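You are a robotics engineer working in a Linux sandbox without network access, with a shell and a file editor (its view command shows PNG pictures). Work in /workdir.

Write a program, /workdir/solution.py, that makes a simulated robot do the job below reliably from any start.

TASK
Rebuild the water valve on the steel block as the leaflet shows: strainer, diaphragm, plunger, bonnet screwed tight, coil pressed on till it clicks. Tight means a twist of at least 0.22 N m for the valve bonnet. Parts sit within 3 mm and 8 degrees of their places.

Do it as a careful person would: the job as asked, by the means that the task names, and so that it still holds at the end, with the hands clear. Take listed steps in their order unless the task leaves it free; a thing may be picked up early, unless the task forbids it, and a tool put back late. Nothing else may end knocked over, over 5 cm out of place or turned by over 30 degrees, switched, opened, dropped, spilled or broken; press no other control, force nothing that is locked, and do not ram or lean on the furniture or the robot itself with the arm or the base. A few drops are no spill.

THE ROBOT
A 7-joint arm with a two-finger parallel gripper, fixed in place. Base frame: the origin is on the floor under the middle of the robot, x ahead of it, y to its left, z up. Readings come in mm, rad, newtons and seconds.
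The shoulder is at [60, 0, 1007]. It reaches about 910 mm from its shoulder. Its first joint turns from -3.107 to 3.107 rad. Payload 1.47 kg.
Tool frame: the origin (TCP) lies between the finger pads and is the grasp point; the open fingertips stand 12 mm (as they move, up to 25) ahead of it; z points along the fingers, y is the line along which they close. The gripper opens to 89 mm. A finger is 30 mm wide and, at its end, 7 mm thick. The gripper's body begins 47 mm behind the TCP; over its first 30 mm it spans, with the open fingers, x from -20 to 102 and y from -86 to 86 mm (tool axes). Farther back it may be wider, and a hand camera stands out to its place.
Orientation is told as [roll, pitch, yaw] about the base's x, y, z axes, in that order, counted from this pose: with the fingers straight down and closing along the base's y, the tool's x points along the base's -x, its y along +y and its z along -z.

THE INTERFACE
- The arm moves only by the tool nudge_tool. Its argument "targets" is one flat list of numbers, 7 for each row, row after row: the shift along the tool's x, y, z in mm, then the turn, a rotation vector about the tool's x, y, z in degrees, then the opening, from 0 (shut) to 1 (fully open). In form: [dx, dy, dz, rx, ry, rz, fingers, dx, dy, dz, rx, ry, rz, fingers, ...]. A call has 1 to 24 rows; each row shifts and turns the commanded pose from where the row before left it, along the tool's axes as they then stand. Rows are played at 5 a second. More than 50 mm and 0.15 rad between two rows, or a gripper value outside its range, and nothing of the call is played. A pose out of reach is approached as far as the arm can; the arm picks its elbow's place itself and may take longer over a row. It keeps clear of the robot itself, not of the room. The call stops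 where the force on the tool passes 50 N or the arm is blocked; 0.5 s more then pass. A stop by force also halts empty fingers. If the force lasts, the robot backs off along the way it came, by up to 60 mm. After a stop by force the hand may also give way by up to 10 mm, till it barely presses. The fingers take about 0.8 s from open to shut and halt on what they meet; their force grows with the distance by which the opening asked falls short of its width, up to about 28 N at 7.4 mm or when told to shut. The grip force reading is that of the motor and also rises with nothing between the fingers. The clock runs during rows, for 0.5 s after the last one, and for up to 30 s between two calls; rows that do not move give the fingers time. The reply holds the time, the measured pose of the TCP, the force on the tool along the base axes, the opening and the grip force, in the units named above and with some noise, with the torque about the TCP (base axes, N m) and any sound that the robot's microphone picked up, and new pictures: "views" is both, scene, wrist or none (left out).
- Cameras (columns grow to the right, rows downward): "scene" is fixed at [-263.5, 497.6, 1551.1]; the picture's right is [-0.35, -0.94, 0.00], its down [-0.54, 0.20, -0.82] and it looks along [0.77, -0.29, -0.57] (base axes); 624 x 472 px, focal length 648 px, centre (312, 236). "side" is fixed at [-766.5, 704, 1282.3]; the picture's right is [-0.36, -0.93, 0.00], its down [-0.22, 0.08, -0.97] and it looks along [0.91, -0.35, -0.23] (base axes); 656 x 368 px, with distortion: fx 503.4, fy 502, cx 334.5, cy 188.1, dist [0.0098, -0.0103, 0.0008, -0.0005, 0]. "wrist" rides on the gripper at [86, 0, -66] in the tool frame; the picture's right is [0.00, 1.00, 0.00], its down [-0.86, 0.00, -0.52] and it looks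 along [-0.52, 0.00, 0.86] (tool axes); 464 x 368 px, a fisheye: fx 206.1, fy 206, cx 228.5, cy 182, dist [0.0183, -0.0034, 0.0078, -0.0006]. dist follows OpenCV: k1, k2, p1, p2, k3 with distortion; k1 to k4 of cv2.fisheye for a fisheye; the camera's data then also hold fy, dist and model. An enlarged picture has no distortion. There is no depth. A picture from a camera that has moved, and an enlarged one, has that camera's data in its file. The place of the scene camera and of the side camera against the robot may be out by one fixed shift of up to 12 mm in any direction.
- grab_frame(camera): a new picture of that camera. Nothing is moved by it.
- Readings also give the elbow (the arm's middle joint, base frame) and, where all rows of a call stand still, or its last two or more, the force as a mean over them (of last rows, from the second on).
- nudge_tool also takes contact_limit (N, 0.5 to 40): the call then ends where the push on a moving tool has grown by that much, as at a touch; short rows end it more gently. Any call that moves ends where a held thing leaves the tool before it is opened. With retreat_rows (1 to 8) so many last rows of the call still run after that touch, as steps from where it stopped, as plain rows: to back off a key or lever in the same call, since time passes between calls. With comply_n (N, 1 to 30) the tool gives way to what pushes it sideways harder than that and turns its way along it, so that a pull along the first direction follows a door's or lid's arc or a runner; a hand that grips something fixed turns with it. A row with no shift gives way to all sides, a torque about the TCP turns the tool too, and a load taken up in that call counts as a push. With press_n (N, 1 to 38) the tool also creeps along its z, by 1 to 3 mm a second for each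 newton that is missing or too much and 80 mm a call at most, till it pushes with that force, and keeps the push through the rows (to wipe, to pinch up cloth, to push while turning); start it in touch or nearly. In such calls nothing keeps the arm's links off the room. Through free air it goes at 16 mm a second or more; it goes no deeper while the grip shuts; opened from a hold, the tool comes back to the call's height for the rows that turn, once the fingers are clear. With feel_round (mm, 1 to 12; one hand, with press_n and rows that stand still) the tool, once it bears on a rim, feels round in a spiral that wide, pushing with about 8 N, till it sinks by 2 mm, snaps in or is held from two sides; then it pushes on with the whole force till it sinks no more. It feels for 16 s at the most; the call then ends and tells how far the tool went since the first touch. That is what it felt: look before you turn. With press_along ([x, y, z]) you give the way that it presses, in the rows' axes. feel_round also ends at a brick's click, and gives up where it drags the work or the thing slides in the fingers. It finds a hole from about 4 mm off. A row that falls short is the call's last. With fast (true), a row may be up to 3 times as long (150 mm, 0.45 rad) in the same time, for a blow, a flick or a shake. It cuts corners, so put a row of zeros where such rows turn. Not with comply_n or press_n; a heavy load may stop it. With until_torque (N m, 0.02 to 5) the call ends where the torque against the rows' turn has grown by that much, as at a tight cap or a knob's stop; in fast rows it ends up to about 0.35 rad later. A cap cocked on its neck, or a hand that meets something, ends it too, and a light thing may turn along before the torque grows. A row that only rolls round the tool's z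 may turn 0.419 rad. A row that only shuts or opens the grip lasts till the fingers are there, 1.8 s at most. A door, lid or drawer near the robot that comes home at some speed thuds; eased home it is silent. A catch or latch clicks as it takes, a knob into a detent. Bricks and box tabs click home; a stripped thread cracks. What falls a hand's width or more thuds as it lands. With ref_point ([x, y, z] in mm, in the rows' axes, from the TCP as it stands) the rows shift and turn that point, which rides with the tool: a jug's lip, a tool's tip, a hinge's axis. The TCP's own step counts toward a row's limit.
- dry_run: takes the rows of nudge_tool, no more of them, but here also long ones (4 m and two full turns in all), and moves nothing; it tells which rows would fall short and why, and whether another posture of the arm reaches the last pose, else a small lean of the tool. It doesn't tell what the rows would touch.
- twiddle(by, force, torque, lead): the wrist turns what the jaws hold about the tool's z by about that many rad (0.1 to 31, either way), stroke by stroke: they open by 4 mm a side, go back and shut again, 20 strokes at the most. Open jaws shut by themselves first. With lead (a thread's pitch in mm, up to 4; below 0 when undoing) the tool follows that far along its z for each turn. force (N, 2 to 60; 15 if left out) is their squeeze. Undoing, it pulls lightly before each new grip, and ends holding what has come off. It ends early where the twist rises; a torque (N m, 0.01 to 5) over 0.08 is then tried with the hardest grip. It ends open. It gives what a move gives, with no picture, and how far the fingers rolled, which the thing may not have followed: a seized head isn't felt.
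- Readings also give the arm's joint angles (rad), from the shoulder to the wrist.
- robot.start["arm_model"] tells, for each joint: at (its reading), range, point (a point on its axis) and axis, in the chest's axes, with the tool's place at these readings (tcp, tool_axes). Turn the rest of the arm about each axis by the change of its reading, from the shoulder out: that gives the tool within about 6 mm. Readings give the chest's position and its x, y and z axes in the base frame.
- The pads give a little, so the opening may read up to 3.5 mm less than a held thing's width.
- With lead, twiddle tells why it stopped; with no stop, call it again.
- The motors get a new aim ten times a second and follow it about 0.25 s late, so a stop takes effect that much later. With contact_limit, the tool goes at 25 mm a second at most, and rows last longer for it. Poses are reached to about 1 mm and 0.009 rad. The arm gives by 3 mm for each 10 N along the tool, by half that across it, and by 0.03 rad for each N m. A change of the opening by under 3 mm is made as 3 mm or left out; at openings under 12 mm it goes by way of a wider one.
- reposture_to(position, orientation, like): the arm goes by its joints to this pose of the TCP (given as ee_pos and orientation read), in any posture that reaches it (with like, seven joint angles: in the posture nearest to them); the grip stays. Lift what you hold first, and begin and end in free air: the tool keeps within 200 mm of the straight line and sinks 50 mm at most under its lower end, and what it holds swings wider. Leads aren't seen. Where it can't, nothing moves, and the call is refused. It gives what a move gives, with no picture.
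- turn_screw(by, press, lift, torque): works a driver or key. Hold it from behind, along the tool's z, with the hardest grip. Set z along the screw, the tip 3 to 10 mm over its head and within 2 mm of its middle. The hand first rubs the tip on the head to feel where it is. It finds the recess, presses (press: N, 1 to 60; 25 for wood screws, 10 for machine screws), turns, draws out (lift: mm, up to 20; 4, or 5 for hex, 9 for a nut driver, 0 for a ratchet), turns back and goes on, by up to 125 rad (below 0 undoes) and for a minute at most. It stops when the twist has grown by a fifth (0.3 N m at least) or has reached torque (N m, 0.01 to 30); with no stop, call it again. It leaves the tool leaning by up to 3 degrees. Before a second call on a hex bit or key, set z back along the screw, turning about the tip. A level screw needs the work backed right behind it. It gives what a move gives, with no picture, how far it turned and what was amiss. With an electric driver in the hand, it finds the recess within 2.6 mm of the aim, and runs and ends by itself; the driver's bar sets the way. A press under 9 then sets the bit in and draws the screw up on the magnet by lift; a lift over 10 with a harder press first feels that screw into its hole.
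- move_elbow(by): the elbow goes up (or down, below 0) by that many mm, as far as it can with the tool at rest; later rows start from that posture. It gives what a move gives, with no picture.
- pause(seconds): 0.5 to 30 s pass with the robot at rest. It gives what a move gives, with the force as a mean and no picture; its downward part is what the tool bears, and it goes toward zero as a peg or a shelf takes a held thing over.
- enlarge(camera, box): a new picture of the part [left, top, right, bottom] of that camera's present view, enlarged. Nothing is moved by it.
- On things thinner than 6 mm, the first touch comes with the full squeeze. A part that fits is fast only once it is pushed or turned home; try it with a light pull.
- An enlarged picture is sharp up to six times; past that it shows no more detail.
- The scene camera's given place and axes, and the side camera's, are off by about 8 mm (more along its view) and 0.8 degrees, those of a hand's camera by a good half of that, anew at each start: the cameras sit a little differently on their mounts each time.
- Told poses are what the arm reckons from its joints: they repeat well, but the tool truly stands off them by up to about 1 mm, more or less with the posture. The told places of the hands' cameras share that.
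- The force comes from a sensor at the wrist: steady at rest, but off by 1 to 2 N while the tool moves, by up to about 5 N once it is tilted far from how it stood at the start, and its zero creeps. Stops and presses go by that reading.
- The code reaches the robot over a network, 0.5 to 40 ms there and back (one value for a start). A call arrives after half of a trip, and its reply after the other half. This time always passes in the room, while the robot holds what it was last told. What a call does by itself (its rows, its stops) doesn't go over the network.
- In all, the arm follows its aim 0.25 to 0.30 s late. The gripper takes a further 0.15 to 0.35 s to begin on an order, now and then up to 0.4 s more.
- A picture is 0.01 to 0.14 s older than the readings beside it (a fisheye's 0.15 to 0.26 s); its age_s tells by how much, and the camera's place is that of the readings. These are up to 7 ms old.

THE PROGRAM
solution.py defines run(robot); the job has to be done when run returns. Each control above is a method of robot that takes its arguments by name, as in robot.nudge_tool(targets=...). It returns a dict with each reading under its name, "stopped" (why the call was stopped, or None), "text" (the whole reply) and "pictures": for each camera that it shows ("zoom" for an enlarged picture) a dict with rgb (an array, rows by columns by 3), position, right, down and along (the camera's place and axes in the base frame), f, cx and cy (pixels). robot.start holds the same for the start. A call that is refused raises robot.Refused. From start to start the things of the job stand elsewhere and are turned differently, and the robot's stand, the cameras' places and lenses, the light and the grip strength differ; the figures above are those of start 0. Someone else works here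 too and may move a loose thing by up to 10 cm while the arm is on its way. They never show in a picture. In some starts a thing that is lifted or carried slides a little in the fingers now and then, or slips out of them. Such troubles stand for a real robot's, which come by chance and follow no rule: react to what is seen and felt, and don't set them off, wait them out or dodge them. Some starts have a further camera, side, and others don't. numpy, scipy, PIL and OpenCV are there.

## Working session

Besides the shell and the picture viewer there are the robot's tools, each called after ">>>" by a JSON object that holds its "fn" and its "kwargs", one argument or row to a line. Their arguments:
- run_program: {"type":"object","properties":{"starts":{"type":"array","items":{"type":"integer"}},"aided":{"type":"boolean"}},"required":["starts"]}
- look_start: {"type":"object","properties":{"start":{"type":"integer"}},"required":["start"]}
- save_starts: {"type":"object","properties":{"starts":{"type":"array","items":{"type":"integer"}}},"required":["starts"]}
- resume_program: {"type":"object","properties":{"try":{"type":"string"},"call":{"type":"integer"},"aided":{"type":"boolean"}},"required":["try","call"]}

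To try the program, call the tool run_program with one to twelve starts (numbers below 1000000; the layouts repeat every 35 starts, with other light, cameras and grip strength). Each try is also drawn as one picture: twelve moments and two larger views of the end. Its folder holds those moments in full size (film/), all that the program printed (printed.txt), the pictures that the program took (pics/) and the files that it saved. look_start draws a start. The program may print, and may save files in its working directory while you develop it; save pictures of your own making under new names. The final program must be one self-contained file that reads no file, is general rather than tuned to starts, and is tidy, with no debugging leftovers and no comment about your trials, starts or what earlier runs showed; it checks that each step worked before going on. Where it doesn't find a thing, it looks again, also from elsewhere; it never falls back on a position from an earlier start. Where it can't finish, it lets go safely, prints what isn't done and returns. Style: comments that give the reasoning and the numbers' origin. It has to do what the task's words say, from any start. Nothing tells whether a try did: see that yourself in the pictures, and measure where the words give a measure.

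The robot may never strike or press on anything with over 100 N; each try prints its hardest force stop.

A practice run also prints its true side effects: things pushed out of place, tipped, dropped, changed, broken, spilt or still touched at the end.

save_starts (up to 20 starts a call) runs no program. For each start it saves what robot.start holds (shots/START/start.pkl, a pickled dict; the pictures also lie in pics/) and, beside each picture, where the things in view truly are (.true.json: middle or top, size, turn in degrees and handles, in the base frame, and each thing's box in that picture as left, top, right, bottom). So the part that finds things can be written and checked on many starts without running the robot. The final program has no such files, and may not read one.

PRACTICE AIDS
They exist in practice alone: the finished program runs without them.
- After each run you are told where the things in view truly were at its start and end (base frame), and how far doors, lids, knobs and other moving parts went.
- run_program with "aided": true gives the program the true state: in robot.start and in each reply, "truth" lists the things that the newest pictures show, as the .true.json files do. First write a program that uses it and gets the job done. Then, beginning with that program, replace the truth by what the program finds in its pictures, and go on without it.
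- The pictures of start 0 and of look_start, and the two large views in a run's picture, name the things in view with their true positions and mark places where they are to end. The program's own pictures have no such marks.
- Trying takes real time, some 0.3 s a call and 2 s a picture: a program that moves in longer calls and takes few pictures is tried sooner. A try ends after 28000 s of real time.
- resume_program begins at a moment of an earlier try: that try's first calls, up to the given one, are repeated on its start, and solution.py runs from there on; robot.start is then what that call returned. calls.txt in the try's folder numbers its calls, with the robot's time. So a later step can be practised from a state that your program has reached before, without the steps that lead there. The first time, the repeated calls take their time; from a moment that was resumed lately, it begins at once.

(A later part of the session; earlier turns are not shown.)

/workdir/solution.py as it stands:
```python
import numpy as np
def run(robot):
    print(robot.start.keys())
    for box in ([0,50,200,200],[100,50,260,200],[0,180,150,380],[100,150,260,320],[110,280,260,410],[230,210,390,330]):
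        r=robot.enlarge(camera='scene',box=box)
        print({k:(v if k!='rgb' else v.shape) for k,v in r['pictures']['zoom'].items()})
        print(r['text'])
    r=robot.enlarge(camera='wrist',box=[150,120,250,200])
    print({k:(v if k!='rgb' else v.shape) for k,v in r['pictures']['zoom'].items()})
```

View /workdir/v/scenes12.png

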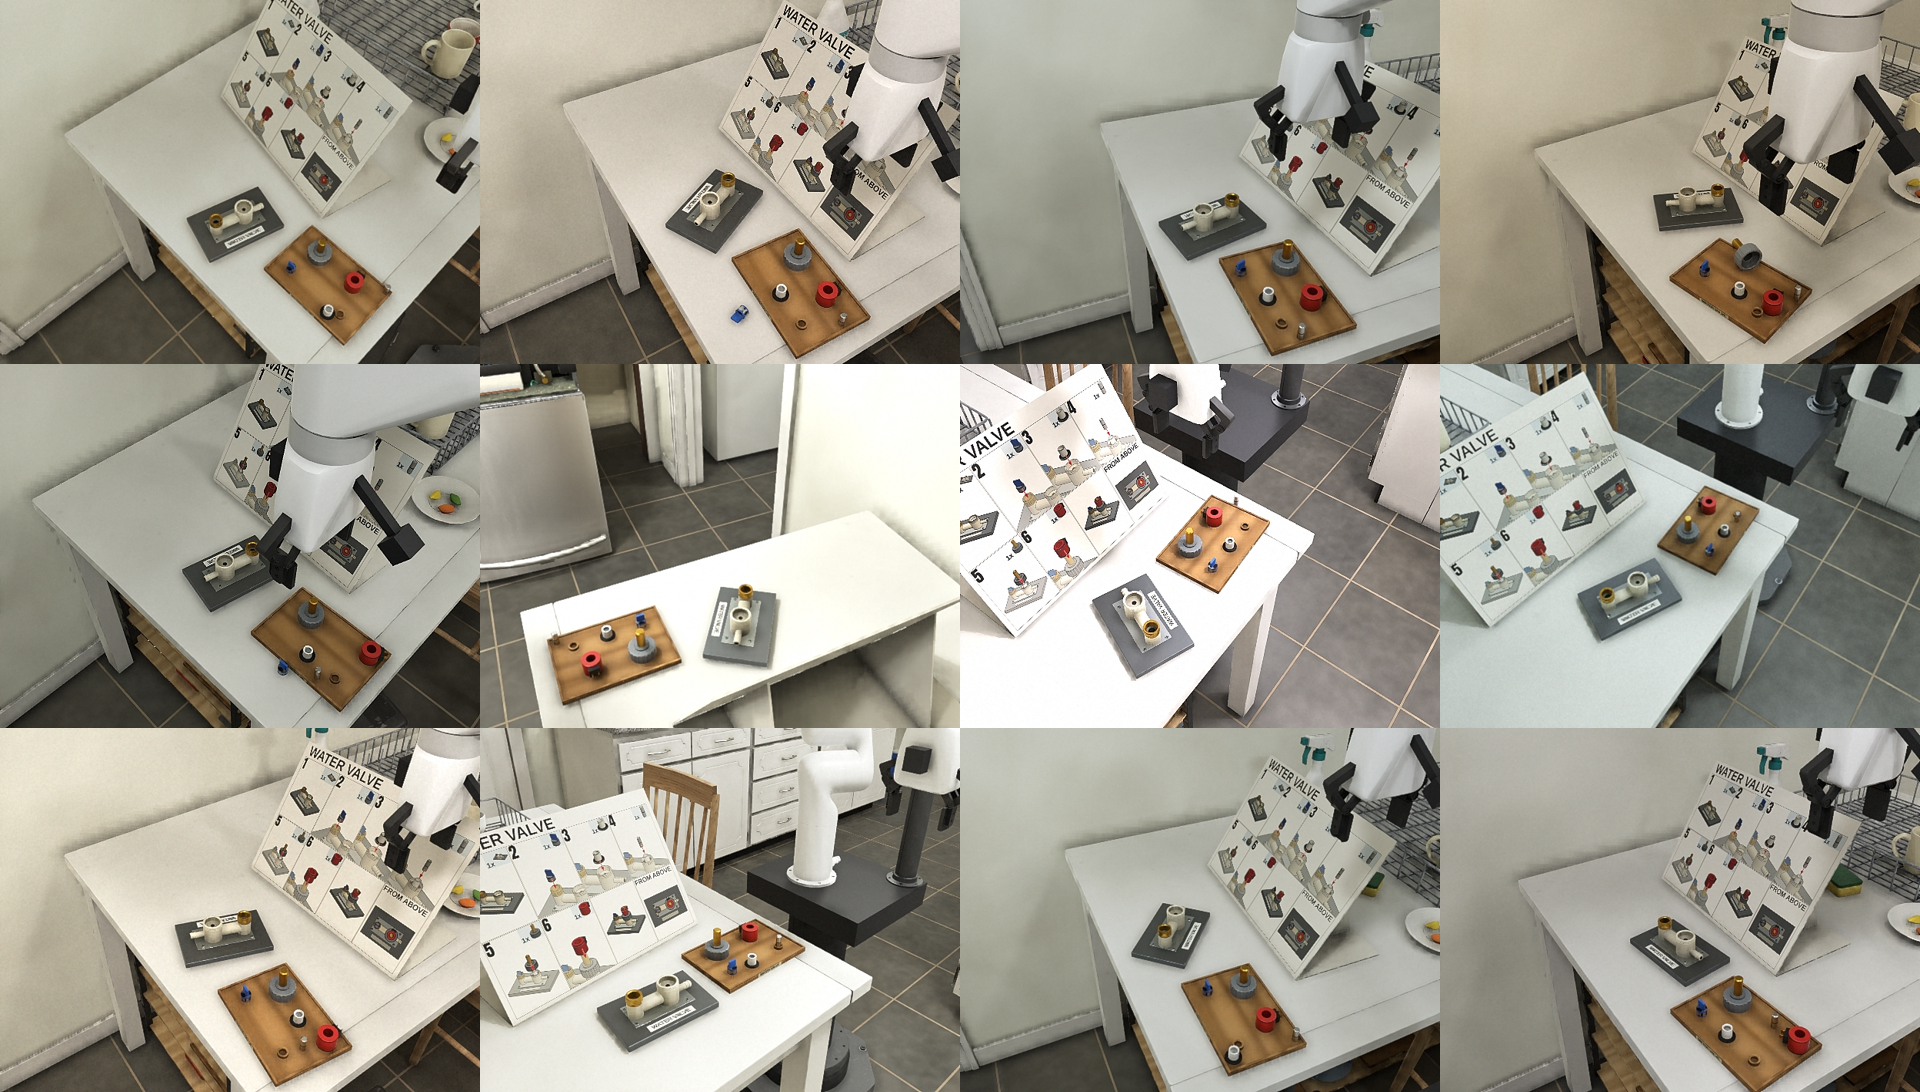

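```bash
cd /workdir; ls -R runs/003_start1; cat runs/003_start1/calls.txt; cat runs/003_start1/pics/*zoom.json | tail -2; python3 -c "
from PIL import Image
import glob
F=sorted(glob.glob('runs/003_start1/pics/*zoom*.png'))
M=Image.new('RGB',(3*624,2*472))
for i,f in enumerate(F[:6]): M.paste(Image.open(f),((i%3)*624,(i//3)*472))
M.save('v/a.png')
"
```

```text
runs/003_start1:
calls.txt
film
film.png
pics
printed.txt
solution.py

runs/003_start1/film:
00_0s.png
01_0s.png
02_0s.png
03_0s.png
04_0s.png
05_0s.png
06_0s.png
07_0s.png
08_0s.png
09_0s.png
10_0s.png
11_0s.png

runs/003_start1/pics:
000_scene.json
000_scene.png
000_side.json
000_side.png
000_wrist.json
000_wrist.png
001_zoom.json
001_zoom.png
002_zoom.json
002_zoom.png
003_zoom.json
003_zoom.png
004_zoom.json
004_zoom.png
005_zoom.json
005_zoom.png
006_zoom.json
006_zoom.png
007_zoom.json
007_zoom.png
1 0.0 s enlarge
2 0.1 s enlarge
3 0.1 s enlarge
4 0.1 s enlarge
5 0.2 s enlarge
6 0.2 s enlarge
7 0.2 s enlarge
{"position": [1042.9, 599.9, 1438.4], "right": [-0.6827, 0.7307, 0.0], "down": [0.4662, 0.4356, -0.77], "along": [-0.5626, -0.5257, -0.638], "f": 1896.8, "cx": 973.4, "cy": 582.3, "age_s": 0.072}{"position": [1042.9, 599.9, 1438.4], "right": [-0.6827, 0.7307, 0.0], "down": [0.4662, 0.4356, -0.77], "along": [-0.5626, -0.5257, -0.638], "f": 1913.0, "cx": 727.4, "cy": 585.3, "age_s": 0.102}{"position": [1042.9, 599.9, 1438.4], "right": [-0.6827, 0.7307, 0.0], "down": [0.4662, 0.4356, -0.77], "along": [-0.5626, -0.5257, -0.638], "f": 1434.7, "cx": 736.3, "cy": 132.2, "age_s": 0.065}{"position": [1042.9, 599.9, 1438.4], "right": [-0.6827, 0.7307, 0.0], "down": [0.4662, 0.4356, -0.77], "along": [-0.5626, -0.5257, -0.638], "f": 1687.9, "cx": 678.5, "cy": 238.8, "age_s": 0.095}{"position": [1042.9, 599.9, 1438.4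], "right": [-0.6827, 0.7307, 0.0], "down": [0.4662, 0.4356, -0.77], "along": [-0.5626, -0.5257, -0.638], "f": 2207.3, "cx": 773.1, "cy": -159.8, "age_s": 0.059}{"position": [1042.9, 599.9, 1438.4], "right": [-0.6827, 0.7307, 0.0], "down": [0.4662, 0.4356, -0.77], "along": [-0.5626, -0.5257, -0.638], "f": 2371.0, "cx": 319.8, "cy": 103.4, "age_s": 0.079}{"position": [293.5, 162.1, 1146.4], "right": [0.0008, 1.0, 0.0001], "down": [0.856, -0.0007, 0.5169], "along": [0.5169, -0.0004, -0.856], "f": 893.2, "cx": 367.5, "cy": 336.2, "age_s": 0.167}
```

View /workdir/v/a.png

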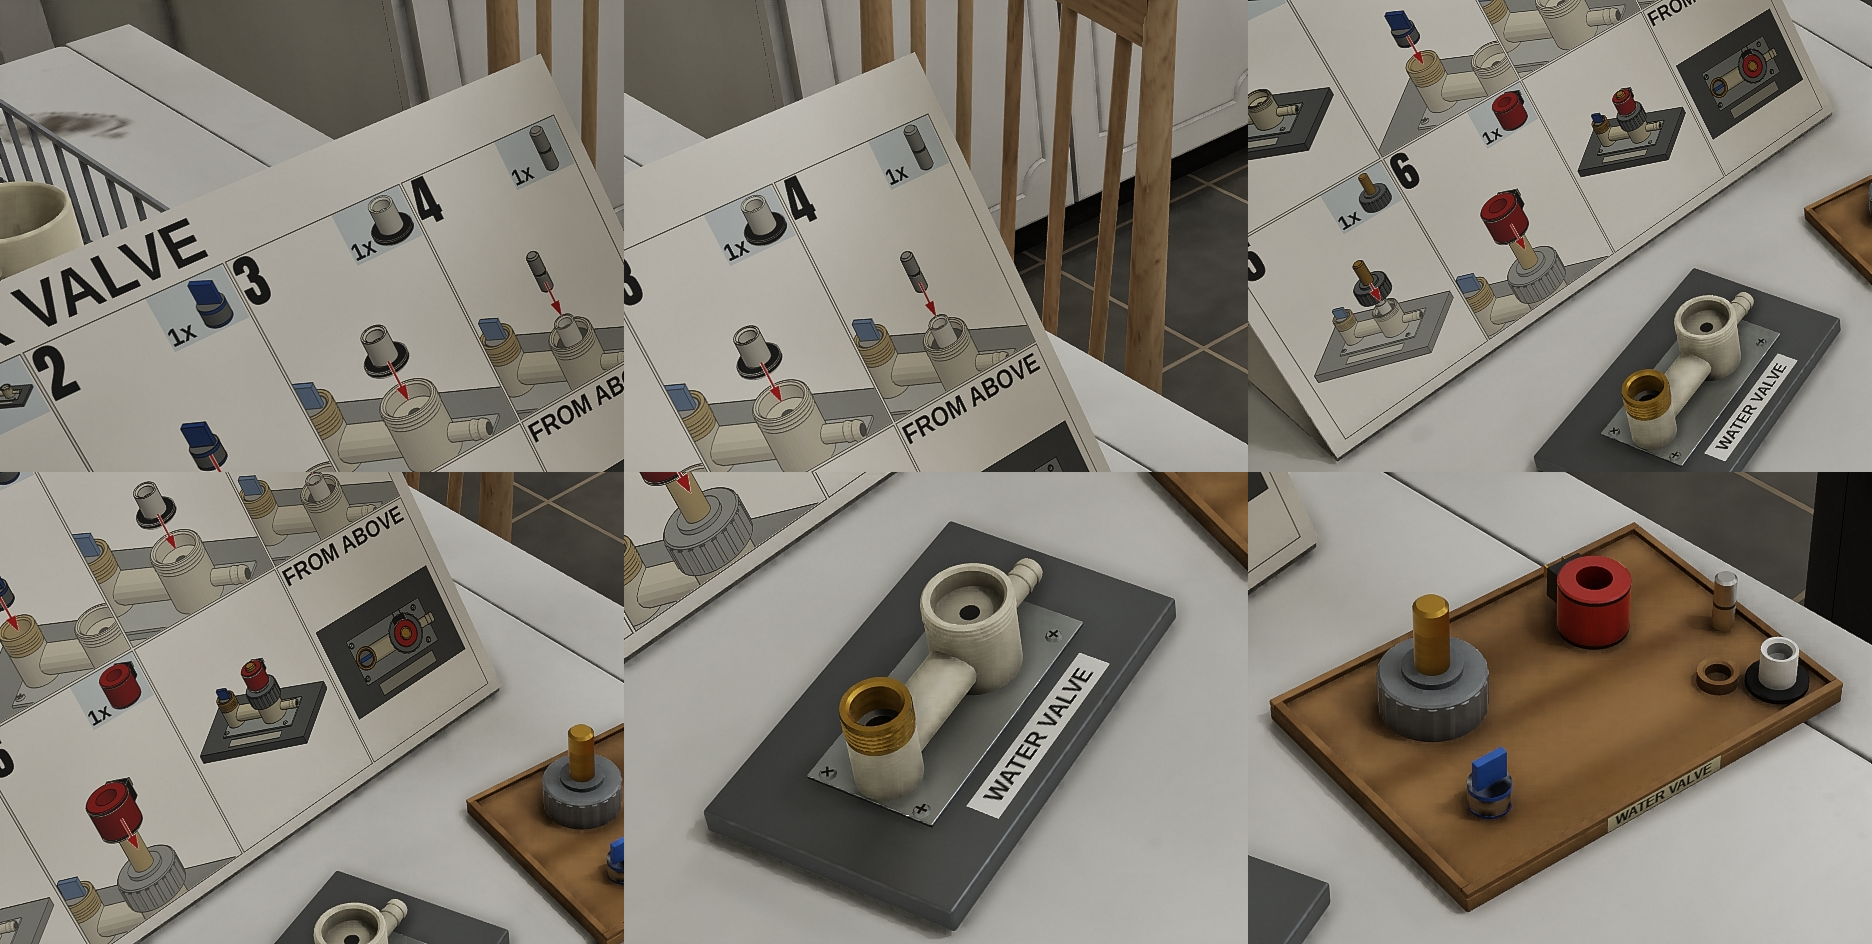

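```bash
cd /workdir; mkdir -p dev; cat > dev/base.py <<'E'
import numpy as np, pickle
from scipy.spatial.transform import Rotation as Rot
R0=np.diag([-1.,1.,-1.])
def rotz(a): return Rot.from_rotvec([0,0,a]).as_matrix()
def roty(a): return Rot.from_rotvec([0,a,0]).as_matrix()
def down(yaw,tilt=0): return rotz(yaw)@R0@roty(tilt)
class Arm:
    def __init__(s,robot):
        s.r=robot; s.take(robot.start); s.grip=min(1,s.last['width']/88.7); s.log=[]
    def take(s,r):
        s.last=r; s.p=np.array(r['ee_pos'],float); s.R=Rot.from_euler('xyz',r['orientation']).as_matrix()@R0
        return r
    def rows(s,p,R,grip,step=45,ang=.14):
        d=np.asarray(p,float)-s.p; w=Rot.from_matrix(s.R.T@R).as_rotvec()
        n=max(1,int(np.ceil(max(np.linalg.norm(d)/step,np.linalg.norm(w)/ang))))
        out=[];Rc=s.R
        for i in range(n):
            out.append([*(Rc.T@d/n),*np.degrees(w/n),grip]); Rc=Rc@Rot.from_rotvec(w/n).as_matrix()
        return out
    def move(s,p,R,grip=None,step=45,**kw):
        if grip is not None: s.grip=grip
        rows=s.rows(p,R,s.grip,step)
        for i in range(0,len(rows),24):
            r=s.take(s.r.nudge_tool(targets=[float(x) for q in rows[i:i+24] for x in q],**kw))
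            if r['stopped']: print('STOP',r['stopped']); break
        return r
    def err(s,p,R): return np.round(s.p-p,2),np.round(np.degrees(Rot.from_matrix(s.R@R.T).as_rotvec()),2)
    def hold(s,n=3,grip=None,**kw):
        if grip is not None: s.grip=grip
        return s.take(s.r.nudge_tool(targets=[0,0,0,0,0,0,s.grip]*n,**kw))
    def campos(s): return s.p+s.R@np.array([86,0,-66.])
    def pix(s,P):
        q=s.R.T@(np.asarray(P,float)-s.campos())
        c=np.array([q[1],-.8557*q[0]-.5175*q[2],-.5175*q[0]+.8557*q[2]])
        r=np.hypot(c[0],c[1]); th=np.arctan2(r,c[2]); th=th*(1+.0183*th**2-.0034*th**4+.0078*th**6-.0006*th**8)
        return np.array([228.5,182])+206.1*th*c[:2]/max(r,1e-9)
    def zoom(s,P,rad,tag=''):
        u=s.pix(P); h=max(206.1*rad/np.linalg.norm(np.asarray(P)-s.campos()),20)
        box=[int(max(0,u[0]-h)),int(max(0,u[1]-h)),int(min(464,u[0]+h)),int(min(368,u[1]+h))]
        r=s.r.enlarge(camera='wrist',box=box); z=r['pictures']['zoom']
        s.log.append(dict(tag=tag,pic=z,p=s.p.copy(),R=s.R.copy(),P=P,box=box,width=s.last['width'],truth=r.get('truth')))
        return z
    def frame(s,cam='wrist',tag=''):
        r=s.r.grab_frame(camera=cam); z=r['pictures'][cam]
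        s.log.append(dict(tag=tag,pic=z,p=s.p.copy(),R=s.R.copy(),width=s.last['width'],truth=r.get('truth')))
        return z
    def save(s,name='log.pkl'): pickle.dump(s.log,open(name,'wb'))
def truth(robot):
    T={}
    for t in robot.start['truth']: T[t['name'].split()[-1]]=t
    return T
E
cat dev/base.py > solution.py; cat >> solution.py <<'E'
def run(robot):
    a=Arm(robot); T=truth(robot); print(T)
    def view(P,yaw,dist,rad,tag,tilt=0):
        R=down(yaw,tilt); ax=R@np.array([-.5175,0,.8557])
        p=np.array(P)-ax*dist-R@np.array([86,0,-66.])
        r=a.move(p,R); print(tag,a.err(p,R),r['t'])
        r=a.hold(2); print('  held',a.err(p,R),r['t'],r['wrist_force'])
        z=a.zoom(P,rad,tag); print('  ',z['f'],z['cx'],z['cy'],z['along'],z['age_s'])
    for n,rad in (('strainer',22),('diaphragm',22),('plunger',22),('bonnet',40),('coil',30)):
        view(T[n]['centre'],0,170,rad,n)
    print(a.last['text'])
    a.frame()
    B=np.array(T['body']['centre'])
    view(B,0,200,100,'body')
    view(B,0.8,170,60,'body')
    view(B,-0.8,170,60,'body')
    a.frame()
    a.move(a.p+[0,0,60],a.R)
    for g in (1,.75,.5,.3,.15,0):
        a.hold(1,g); r=a.hold(3); print(g,r['width'],r['finger_force'],r['t'])
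        a.zoom(a.p+a.R@[0,0,5],65,'fing')
    a.save()
E
```

```text
(no output)
```

>>> {"fn": "run_program", "kwargs": {
  "starts": [0],
  "aided": true
}}

```text
start 0: the program ran to its end; ended at 36 s after 45 calls; force stops 0; side effects: none; picture: runs/004_start0/film.png
truly, at the start (base frame, mm): water valve body middle [711.0, 86.0, 778.0], turned 113.0 degrees; inlet strainer middle [557.0, 164.0, 771.0], turned 180.0 degrees; valve diaphragm middle [495.0, 164.0, 768.0], turned 180.0 degrees; valve plunger middle [495.0, 83.0, 772.0], turned 87.0 degrees; valve bonnet middle [540.0, 102.0, 786.0], turned 180.0 degrees; solenoid coil middle [441.0, 113.0, 772.0], turned -58.0 degrees; valve parts board middle [495.0, 130.0, 757.0], turned 180.0 degrees
truly, at the end (base frame, mm): water valve body middle [711.0, 86.0, 778.0], turned 113.0 degrees; inlet strainer middle [557.0, 164.0, 771.0], turned 180.0 degrees; valve diaphragm middle [495.0, 164.0, 768.0], turned 180.0 degrees; valve plunger middle [495.0, 83.0, 772.0], turned 87.0 degrees; valve bonnet middle [540.0, 102.0, 786.0], turned 180.0 degrees; solenoid coil middle [441.0, 113.0, 772.0], turned -58.0 degrees; water valve leaflet middle [663.0, -128.0, 883.0], turned 180.0 degrees; valve parts board middle [495.0, 130.0, 757.0], turned 180.0 degrees; dirty plate middle [765.0, 20.0, 516.0], turned 40.0 degrees; dish sponge middle [809.0, -319.0, 766.0]
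0, 38.0, 28.0], 'yaw': -58.0, 'tilt': 0, 'foot_top_z': [758.0, 786.0]}, 'board': {'name': 'valve parts board', 'centre': [495.0, 130.0, 757.0], 'size': [200.0, 140.0, 14.0], 'yaw': 180.0, 'tilt': 0, 'foot_top_z': [750.0, 764.0]}}
strainer (array([ 0.27,  0.  , -0.37]), array([ 0.11, -0.  , -0.11])) 1.8
  held (array([-0.23, -0.3 , -0.47]), array([ 0.11, -0.11, -0.11])) 2.7 [-0.2, 0.0, 0.0]
   1730.9 236.1 231.8 [ 5.180e-01 -1.000e-04 -8.554e-01] 0.235
diaphragm (array([0.08, 0.2 , 0.43]), array([-0.4 , -0.06, -0.  ])) 3.7
  held (array([-0.02,  0.2 ,  0.13]), array([-0.4,  0. ,  0. ])) 4.7 [0.0, 0.0, 0.2]
   1730.9 231.8 236.1 [ 0.5158 -0.0057 -0.8567] 0.249
plunger (array([-0.02, -0.6 ,  0.03]), array([0.4 , 0.23, 0.29])) 5.6
  held (array([ 0.28, -0.4 ,  0.13]), array([0.29, 0.17, 0.23])) 6.6 [0.1, 0.1, 0.0]
   1730.9 236.1 236.1 [ 0.5139  0.0058 -0.8578] 0.25
bonnet (array([ 0.27,  0.5 , -0.17]), array([-0.29, -0.  ,  0.17])) 7.6
  held (array([-0.02,  0.  , -0.07]), array([-0.29, -0.12,  0.17])) 8.5 [-0.2, -0.1, 0.0]
   950.7 231.8 234.2 [ 0.5181 -0.0031 -0.8554] 0.24
coil (array([-0.22,  0.5 , -0.07]), array([ 0.29,  0.11, -0.  ])) 9.7
  held (array([-0.02,  0.3 , -0.07]), array([ 0.29,  0.29, -0.12])) 10.7 [0.1, 0.1, 0.1]
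   1302.7 241.4 231.8 [ 0.5129  0.0039 -0.8585] 0.24
t: 10.7
ee_pos: [439.0, 113.3, 851.4]
orientation: [0.005, 0.005, -0.002]
wrist_force: [0.1, 0.1, 0.1]
mean force: [0.05, 0.05, 0.16]
ft_torque: [-0.01, 0.02, -0.01]
width: 88.7
finger_force: 0.1
joint angles: [0.384, -0.061, -0.096, 2.475, 0.002, 0.73, -2.854]
elbow: [93.9, 8.0, 1303.0]
joints allow a turn about the tool's z of: [5.934, -0.175]
chest position: [-0.1, 0.1, 1007.0]
chest axes: [[1.0, 0.0, 0.0], [0.0, 1.0, 0.0], [0.0, 0.0, 1.0]]
body (array([0.3 , 0.  , 1.36]), array([ 0.  ,  0.  , -0.06])) 12.4
  held (array([-0.3 ,  0.2 ,  0.46]), array([-0.11, -0.23, -0.11])) 13.4 [-0.2, 0.2, 0.1]
   388.3 233.2 234.4 [ 0.5193 -0.0023 -0.8546] 0.238
body (array([-4.72,  1.02,  7.23]), array([  0.18,   0.15, -13.06])) 15.8
  held (array([-4.02,  0.32,  7.13]), array([  0.18,   0.15, -13.06])) 17.5 [0.1, -0.3, -0.2]
   635.4 242.6 237.1 [ 0.4327  0.2823 -0.8562] 0.248
body (array([-0.22, -0.32,  0.23]), array([-0.04, -0.04,  0.06])) 20.1
  held (array([-0.12, -0.52,  0.43]), array([-0.08, -0.08,  0.23])) 21.0 [0.0, 0.1, 0.3]
   606.3 231.8 237.0 [ 0.3621 -0.371  -0.8551] 0.234
1 88.7 0.0 23.9
0.75 66.7 0.0 26.2
0.5 44.7 0.0 28.8
0.3 26.7 0.0 31.1
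0.15 12.8 0.1 33.6
0 0.0 22.7 35.9
```

```bash
cd /workdir; ls runs/004_start0; cat > dev/mont.py <<'E'
import sys,pickle,numpy as np,cv2
def mont(ims,out,cols=4,size=464,labels=None):
    n=len(ims); rows=(n+cols-1)//cols
    M=np.zeros((rows*size,cols*size,3),np.uint8)
    for i,im in enumerate(ims):
        s=size/max(im.shape[:2]); im=cv2.resize(im,None,fx=s,fy=s,interpolation=cv2.INTER_AREA if s<1 else cv2.INTER_CUBIC) if s!=1 else im.copy()
        if labels: cv2.putText(im,str(labels[i]),(4,16),0,.5,(255,255,0),1,cv2.LINE_AA)
        M[(i//cols)*size:(i//cols)*size+im.shape[0],(i%cols)*size:(i%cols)*size+im.shape[1]]=im[:size,:size]
    cv2.imwrite(out,M[...,::-1])
if __name__=='__main__':
    L=pickle.load(open(sys.argv[1],'rb'))
    a,b=(int(sys.argv[2]),int(sys.argv[3])) if len(sys.argv)>3 else (0,len(L))
    mont([l['pic']['rgb'] for l in L[a:b]],'v/a.png',int(sys.argv[4]) if len(sys.argv)>4 else 4,int(sys.argv[5]) if len(sys.argv)>5 else 464,labels=[f"{a+i} {l['tag']}" for i,l in enumerate(L[a:b])])
E
python3 dev/mont.py runs/004_start0/log.pkl
```

```text
calls.txt
film
film.png
log.pkl
pics
printed.txt
solution.py
```

View /workdir/v/a.png

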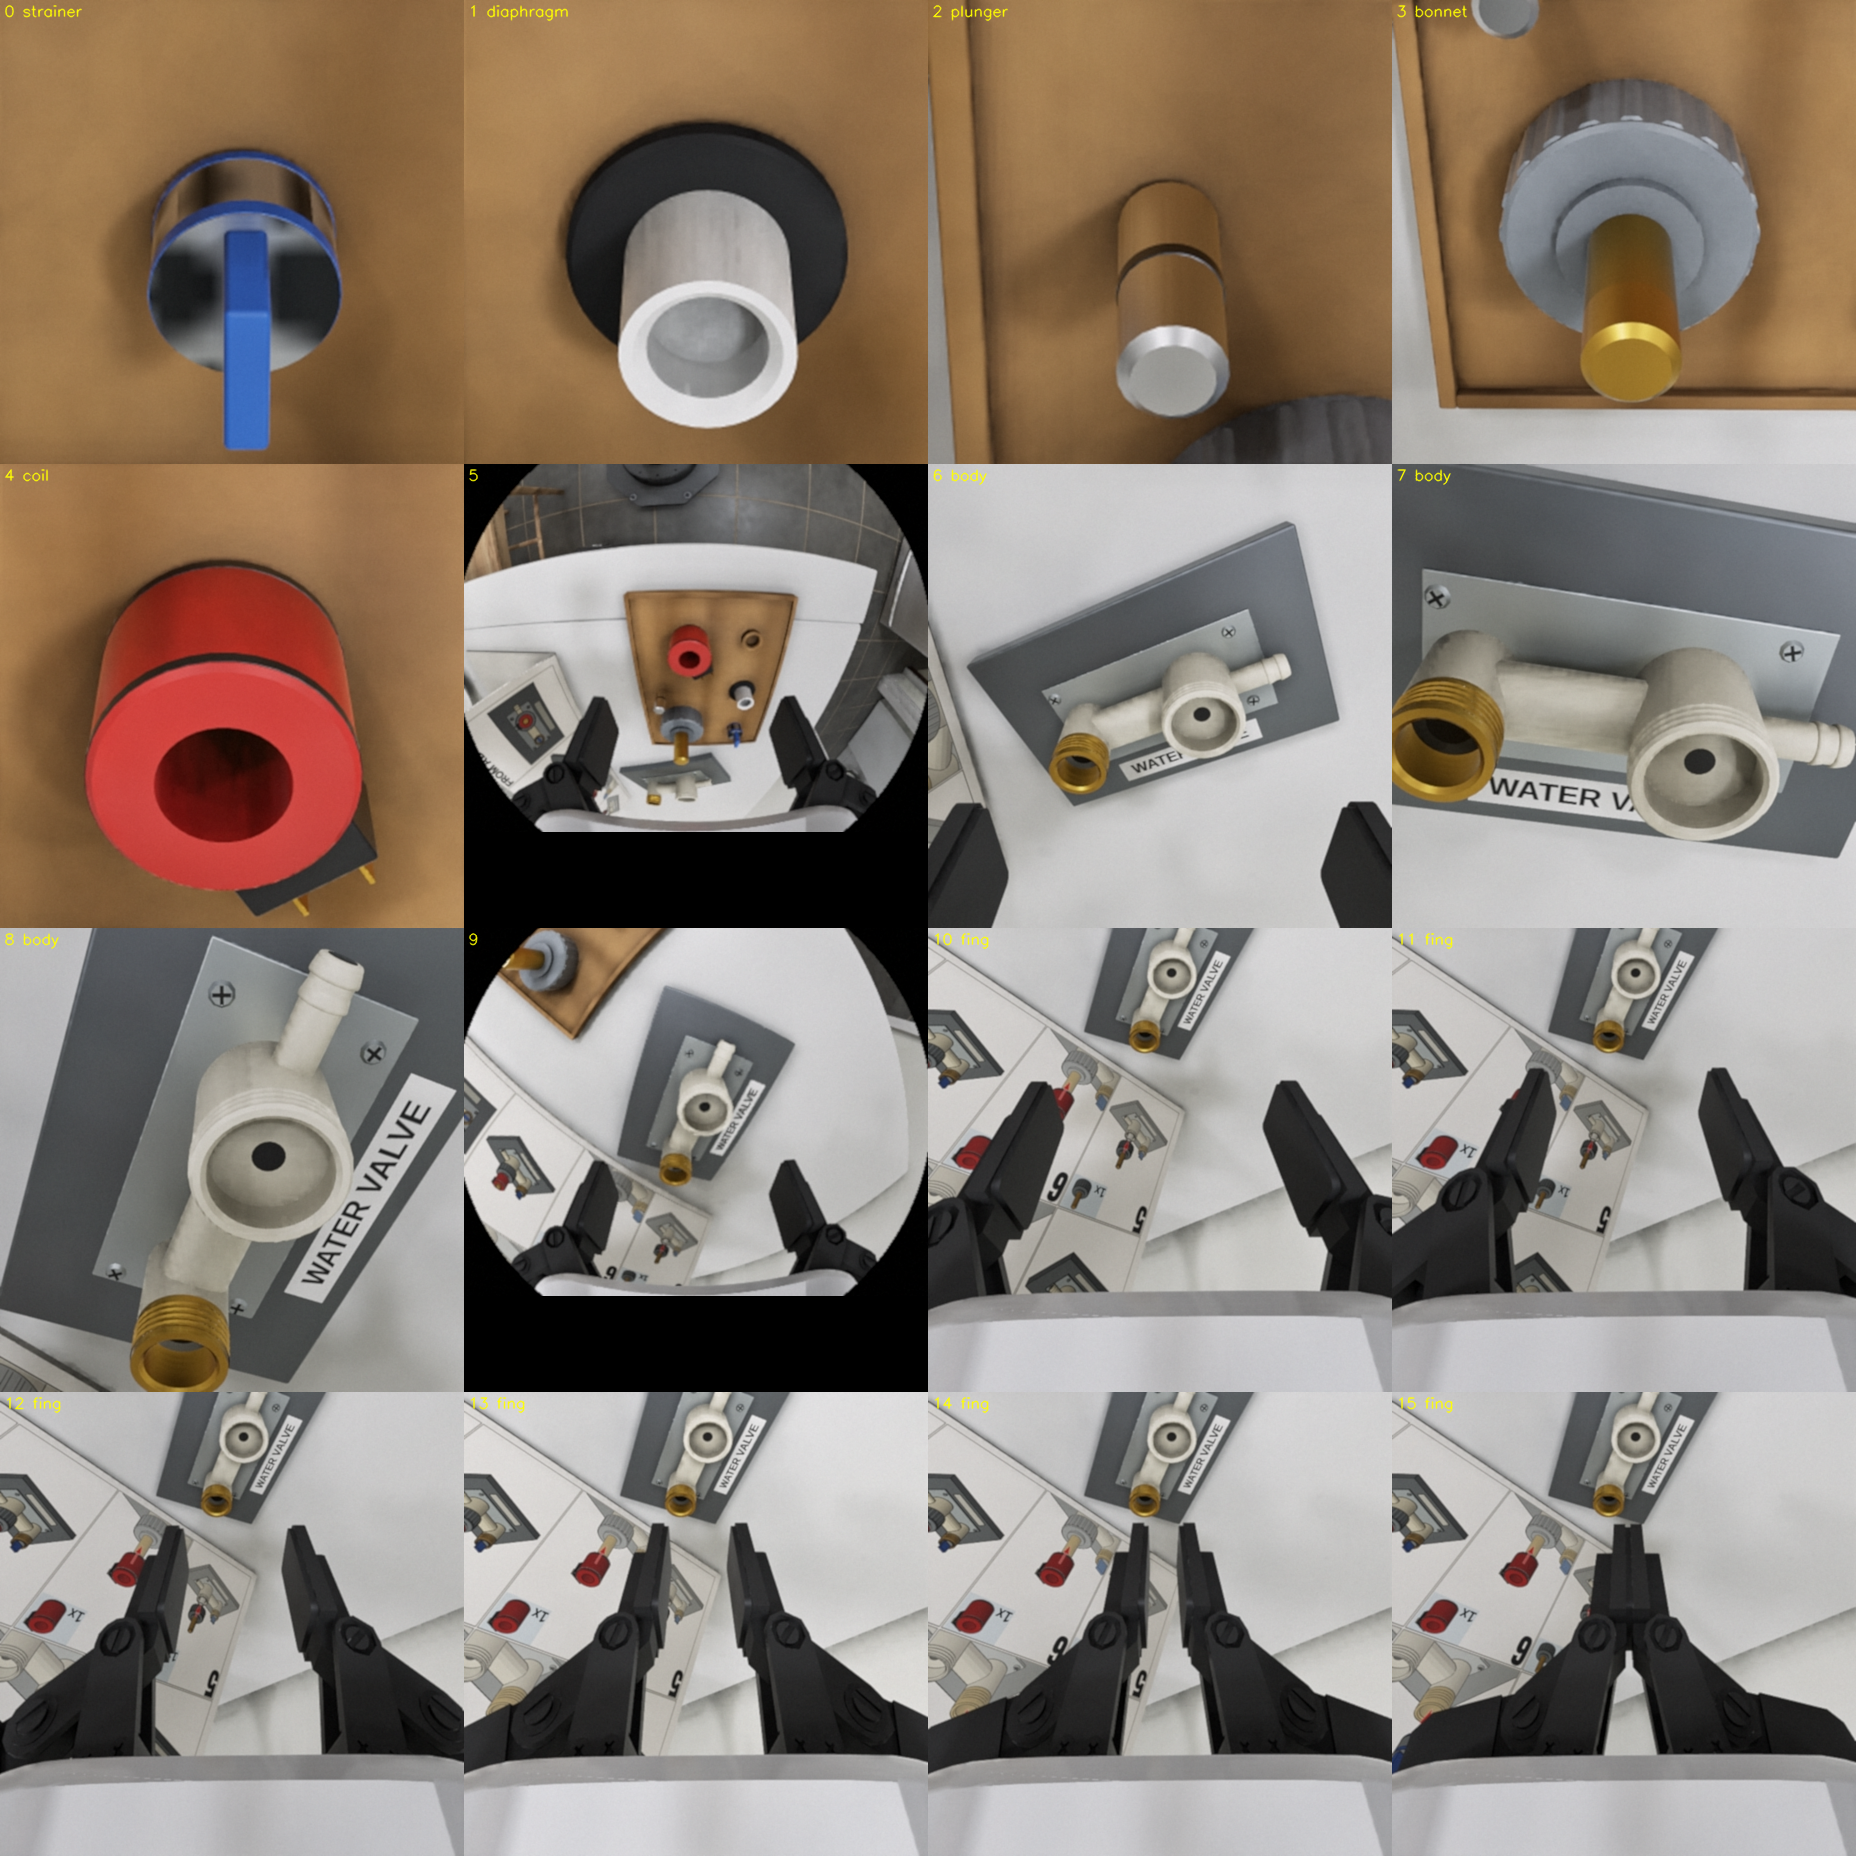

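```bash
cd /workdir; python3 - <<'E'
import pickle
L=pickle.load(open('runs/004_start0/log.pkl','rb'))
for i in (0,6,10): print({k:v for k,v in L[i]['pic'].items() if k!='rgb'},L[i]['box'],L[i]['p'],L[i]['R'].round(4))
E
cat > dev/base.py <<'E'
import numpy as np, pickle, time
from scipy.spatial.transform import Rotation as Rot
R0=np.diag([-1.,1.,-1.])
def rotz(a): return Rot.from_rotvec([0,0,a]).as_matrix()
def roty(a): return Rot.from_rotvec([0,a,0]).as_matrix()
def down(yaw,tilt=0): return rotz(yaw)@R0@roty(tilt)
class Arm:
    def __init__(s,robot):
        s.r=robot; s.take(robot.start); s.grip=min(1,s.last['width']/88.7); s.log=[]; s.cp=s.p.copy(); s.cR=s.R.copy()
    def take(s,r):
        s.last=r; s.p=np.array(r['ee_pos'],float); s.R=Rot.from_euler('xyz',r['orientation']).as_matrix()@R0
        return r
    def rows(s,p,R,grip,step=45,ang=.14):
        d=np.asarray(p,float)-s.cp; w=Rot.from_matrix(s.cR.T@R).as_rotvec()
        n=max(1,int(np.ceil(max(np.linalg.norm(d)/step,np.linalg.norm(w)/ang))))
        out=[];Rc=s.cR
        for i in range(n):
            out.append([*(Rc.T@d/n),*np.degrees(w/n),grip]); Rc=Rc@Rot.from_rotvec(w/n).as_matrix()
        return out
    def move(s,p,R,grip=None,step=45,**kw):
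        if grip is not None: s.grip=grip
        rows=s.rows(p,R,s.grip,step)
        s.cp=np.array(p,float); s.cR=R
        for i in range(0,len(rows),24):
            r=s.take(s.r.nudge_tool(targets=[float(x) for q in rows[i:i+24] for x in q],**kw))
            if r['stopped']:
                print('STOP',r['stopped']); s.cp=s.p.copy(); s.cR=s.R.copy(); break
        return r
    def err(s,p,R): return np.round(s.p-p,2),np.round(np.degrees(Rot.from_matrix(s.R@R.T).as_rotvec()),2)
    def hold(s,n=3,grip=None,**kw):
        if grip is not None: s.grip=grip
        return s.take(s.r.nudge_tool(targets=[0,0,0,0,0,0,s.grip]*n,**kw))
    def pause(s,t): return s.take(s.r.pause(seconds=t))
    def campos(s): return s.p+s.R@np.array([86,0,-66.])
    def pix(s,P):
        q=s.R.T@(np.asarray(P,float)-s.campos())
        c=np.array([q[1],-.8557*q[0]-.5175*q[2],-.5175*q[0]+.8557*q[2]])
        r=np.hypot(c[0],c[1]); th=np.arctan2(r,c[2]); th=th*(1+.0183*th**2-.0034*th**4+.0078*th**6-.0006*th**8)
        return np.array([228.5,182])+206.1*th*c[:2]/max(r,1e-9)
    def zoom(s,P,rad,tag=''):
        u=s.pix(P); h=max(206.1*rad/np.linalg.norm(np.asarray(P)-s.campos()),20)
        box=[int(max(0,u[0]-h)),int(max(0,u[1]-h)),int(min(464,u[0]+h)),int(min(368,u[1]+h))]
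        r=s.r.enlarge(camera='wrist',box=box); z=r['pictures']['zoom']
        s.log.append(dict(tag=tag,pic=z,p=s.p.copy(),R=s.R.copy(),P=P,box=box,width=s.last['width'],truth=r.get('truth'),q=s.last['joint angles']))
        return z
    def frame(s,cam='wrist',tag=''):
        r=s.r.grab_frame(camera=cam); z=r['pictures'][cam]
        s.log.append(dict(tag=tag,pic=z,p=s.p.copy(),R=s.R.copy(),width=s.last['width'],truth=r.get('truth')))
        return z
    def save(s,name='log.pkl'): pickle.dump(s.log,open(name,'wb'))
def truth(robot):
    T={}
    for t in robot.start['truth']: T[t['name'].split()[-1]]=t
    return T
E
cat dev/base.py > solution.py; cat >> solution.py <<'E'
def run(robot):
    a=Arm(robot); T=truth(robot); t0=time.time()
    B=np.array(T['body']['centre']); C=np.array(T['board']['centre'])
    def go(p,yaw,tag):
        R=down(yaw); r=a.move(p,R); e=a.err(p,R)
        a.pause(.5); e2=a.err(p,R); a.pause(.5)
        print(tag,*e,'|',*e2,'|',*a.err(p,R),a.last['t'],round(time.time()-t0))
    a.move(np.array([*C[:2],950]),down(-.3))
    for yaw in (-.3,-1.6,-2.9):
        go(np.array([*C[:2],845])+down(yaw)@[10,0,0],yaw,'parts')
        for n,rad in (('strainer',22),('diaphragm',22),('plunger',22),('bonnet',42),('coil',30)):
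            a.zoom(T[n]['centre'],rad,n)
    a.move(a.cp+[0,0,60],a.cR)
    for yaw,dx,z in ((-2.9,-20,880),(-2.2,-80,900),(-1.6,0,860),(-.9,-60,870),(-.2,0,860)):
        go(np.array([*B[:2],z])+down(yaw)@[dx,0,0],yaw,'body')
        a.zoom(B,100,'body'); a.zoom(B+[0,0,10],55,'body')
    print(time.time()-t0)
    a.save()
E
```

```text
{'position': array([467.6, 164.2, 915.7]), 'right': array([9.e-04, 1.e+00, 4.e-04]), 'down': array([ 0.8554, -0.001 ,  0.518 ]), 'along': array([ 5.180e-01, -1.000e-04, -8.554e-01]), 'f': 1730.9, 'cx': 236.1, 'cy': 231.8, 'age_s': 0.235} [201, 155, 255, 209] [554.8 163.7 850. ] [[-1.     0.002  0.002]
 [ 0.002  1.     0.002]
 [-0.002  0.002 -1.   ]]
{'position': array([605.9,  86.5, 949.3]), 'right': array([ 0.0016,  1.    , -0.0018]), 'down': array([ 8.546e-01, -4.000e-04,  5.193e-01]), 'along': array([ 0.5193, -0.0023, -0.8546]), 'f': 388.3, 'cx': 233.2, 'cy': 234.4, 'age_s': 0.238} [125, 78, 331, 284] [693.2  86.2 883.6] [[-1.     0.002  0.004]
 [ 0.002  1.    -0.002]
 [-0.004 -0.002 -1.   ]]
{'position': array([648.3, 149.3, 983.6]), 'right': array([ 0.7145,  0.6997, -0.0008]), 'down': array([ 0.5985, -0.6107,  0.5184]), 'along': array([ 0.3623, -0.3709, -0.8551]), 'f': 246.8, 'cx': 233.1, 'cy': 86.8, 'age_s': 0.248} [108, 131, 348, 368] [709.3  87.1 917.5] [[-0.6996  0.7146  0.0014]
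 [ 0.7146  0.6996 -0.0014]
 [-0.002   0.     -1.    ]]
```

>>> {"fn": "run_program", "kwargs": {
  "starts": [19,3],
  "aided": true
}}

```text
start 19: the program ran to its end; ended at 35 s after 51 calls; force stops 0; side effects: none; picture: runs/005_start19/film.png
truly, at the start (base frame, mm): water valve body middle [680.0, 122.0, 778.0], turned 155.0 degrees; inlet strainer middle [505.0, 192.0, 771.0], turned -177.0 degrees; valve diaphragm middle [444.0, 188.0, 768.0], turned -177.0 degrees; valve plunger middle [400.0, 194.0, 772.0], turned 117.0 degrees; valve bonnet middle [492.0, 129.0, 786.0], turned -177.0 degrees; solenoid coil middle [407.0, 123.0, 772.0], turned -177.0 degrees; valve parts board middle [445.0, 154.0, 757.0], turned -177.0 degrees
truly, at the end (base frame, mm): water valve body middle [680.0, 122.0, 778.0], turned 155.0 degrees; inlet strainer middle [505.0, 192.0, 771.0], turned -177.0 degrees; valve diaphragm middle [444.0, 188.0, 768.0], turned -177.0 degrees; valve plunger middle [400.0, 194.0, 772.0], turned 117.0 degrees; valve bonnet middle [492.0, 129.0, 786.0], turned -177.0 degrees; solenoid coil middle [407.0, 123.0, 772.0], turned -177.0 degrees; water valve leaflet middle [657.0, -123.0, 883.0], turned 173.0 degrees; valve parts board middle [445.0, 154.0, 757.0], turned -177.0 degrees; lower dishwasher rack middle [835.0, -100.0, 541.0], turned -90.0 degrees
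parts [-0.15 -0.16  0.2 ] [0.01 0.42 0.  ] | [-0.25 -0.06  0.4 ] [0.08 0.27 0.  ] | [-0.25 -0.06  0.4 ] [0.08 0.27 0.  ] 5.2 2
parts [0.51 0.4  0.4 ] [ 0.    0.11 -0.06] | [0.21 0.4  0.1 ] [0.   0.11 0.06] | [0.21 0.5  0.1 ] [0.   0.11 0.06] 10.0 6
parts [0.29 0.01 0.2 ] [ 0.14  0.15 -0.06] | [0.19 0.21 0.2 ] [0.19 0.17 0.17] | [0.19 0.31 0.2 ] [0.19 0.17 0.17] 14.8 10
body [ 0.22 -0.62 -0.1 ] [0.1  0.32 0.17] | [ 0.12 -0.22  0.4 ] [0.19 0.17 0.17] | [ 0.22 -0.22  0.3 ] [0.19 0.17 0.17] 19.7 14
body [0.08 0.48 0.1 ] [-0.07 -0.09  0.11] | [0.38 0.28 0.  ] [-0.07 -0.09 -0.06] | [0.38 0.28 0.  ] [-0.07 -0.09 -0.06] 23.4 16
body [ 1.  -0.1  0.2] [-0.11  0.18 -0.06] | [0.4 0.1 0.1] [-0.11  0.18 -0.17] | [0.4 0.1 0.1] [-0.11  0.18 -0.17] 27.1 19
body [ 0.2 -0.2  0.7] [-0.28  0.07  0.29] | [ 0.2 -0.7  0.4] [-0.28  0.07 -0.06] | [ 0.2 -0.7  0.4] [-0.28  0.07 -0.06] 30.8 21
body [ 0.2 -1.   0.3] [-0.13 -0.09  0.17] | [ 0.4 -0.7  0.3] [0. 0. 0.] | [ 0.3 -0.7  0.4] [0. 0. 0.] 34.5 23
24.2464656829834

start 3: the program ran to its end; ended at 34 s after 51 calls; force stops 0; side effects: none; picture: runs/005_start3/film.png
truly, at the start (base frame, mm): water valve body middle [721.0, 209.0, 778.0], turned 137.0 degrees; inlet strainer middle [539.0, 317.0, 759.0], turned 1.0 degrees; valve diaphragm middle [491.0, 273.0, 768.0], turned -25.0 degrees; valve plunger middle [418.0, 237.0, 772.0], turned 79.0 degrees; valve bonnet middle [511.0, 193.0, 781.0], turned -13.0 degrees; solenoid coil middle [430.0, 189.0, 772.0], turned -27.0 degrees; valve parts board middle [488.0, 226.0, 757.0], turned 171.0 degrees
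truly, at the end (base frame, mm): water valve body middle [721.0, 209.0, 778.0], turned 137.0 degrees; inlet strainer middle [539.0, 317.0, 759.0], turned 1.0 degrees; valve diaphragm middle [491.0, 273.0, 768.0], turned -25.0 degrees; valve plunger middle [418.0, 237.0, 772.0], turned 79.0 degrees; valve bonnet middle [511.0, 193.0, 781.0], turned -13.0 degrees; solenoid coil middle [430.0, 189.0, 772.0], turned -27.0 degrees; water valve leaflet middle [693.0, -10.0, 883.0], turned 179.0 degrees; valve parts board middle [488.0, 226.0, 757.0], turned 171.0 degrees; lower dishwasher rack middle [891.0, -7.0, 541.0], turned -90.0 degrees
parts [-0.45  0.04  0.  ] [-0.08  0.14 -0.11] | [-0.35 -0.06  0.2 ] [ 0.    0.   -0.11] | [-0.35 -0.06  0.1 ] [ 0.    0.   -0.11] 5.2 2
parts [0.01 0.5  0.6 ] [0. 0. 0.] | [0.11 0.   0.4 ] [0.   0.   0.17] | [0.11 0.   0.4 ] [0.   0.   0.17] 9.8 6
parts [-0.01 -0.09 -0.6 ] [ 0.17  0.04 -0.23] | [-0.11 -0.19 -0.6 ] [ 0.19 -0.07 -0.17] | [-0.11 -0.19 -0.6 ] [ 0.17  0.04 -0.17] 14.5 10
body [ 0.22 -0.62  0.1 ] [ 0.06  0.25 -0.06] | [-0.18 -1.02 -0.2 ] [ 0.08  0.14 -0.17] | [-0.18 -1.02 -0.2 ] [-0.03  0.11 -0.17] 19.1 13
body [-0.22 -0.72  0.4 ] [ 0.07 -0.19 -0.17] | [-0.22 -0.62  0.1 ] [-0.02 -0.13 -0.23] | [-0.22 -0.62  0.1 ] [-0.02 -0.13 -0.23] 22.7 16
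body [ 0.2 -0.7  0.5] [0.   0.   0.11] | [-0.1 -0.6  0.2] [ 0.05 -0.12 -0.  ] | [-0.1 -0.6  0.2] [ 0.05 -0.12 -0.  ] 26.3 18
body [-0.6 -1.6 -0.2] [ 0.2  -0.06 -0.11] | [-0.7 -1.5 -0.2] [ 0.16 -0.02 -0.11] | [-0.7 -1.5 -0.3] [ 0.16 -0.02 -0.11] 30.2 21
body [ 0.5 -1.1  0.5] [ 0.22 -0.05 -0.17] | [ 0.3 -0.7 -0.2] [ 0.12  0.03 -0.17] | [ 0.3 -0.7 -0.2] [ 0.11 -0.02 -0.17] 33.9 23
23.954148054122925
```

```bash
cd /workdir; ls runs; python3 dev/mont.py runs/*_start19/log.pkl 0 25 5 380
```

```text
003_start1
004_start0
005_start19
005_start3
```

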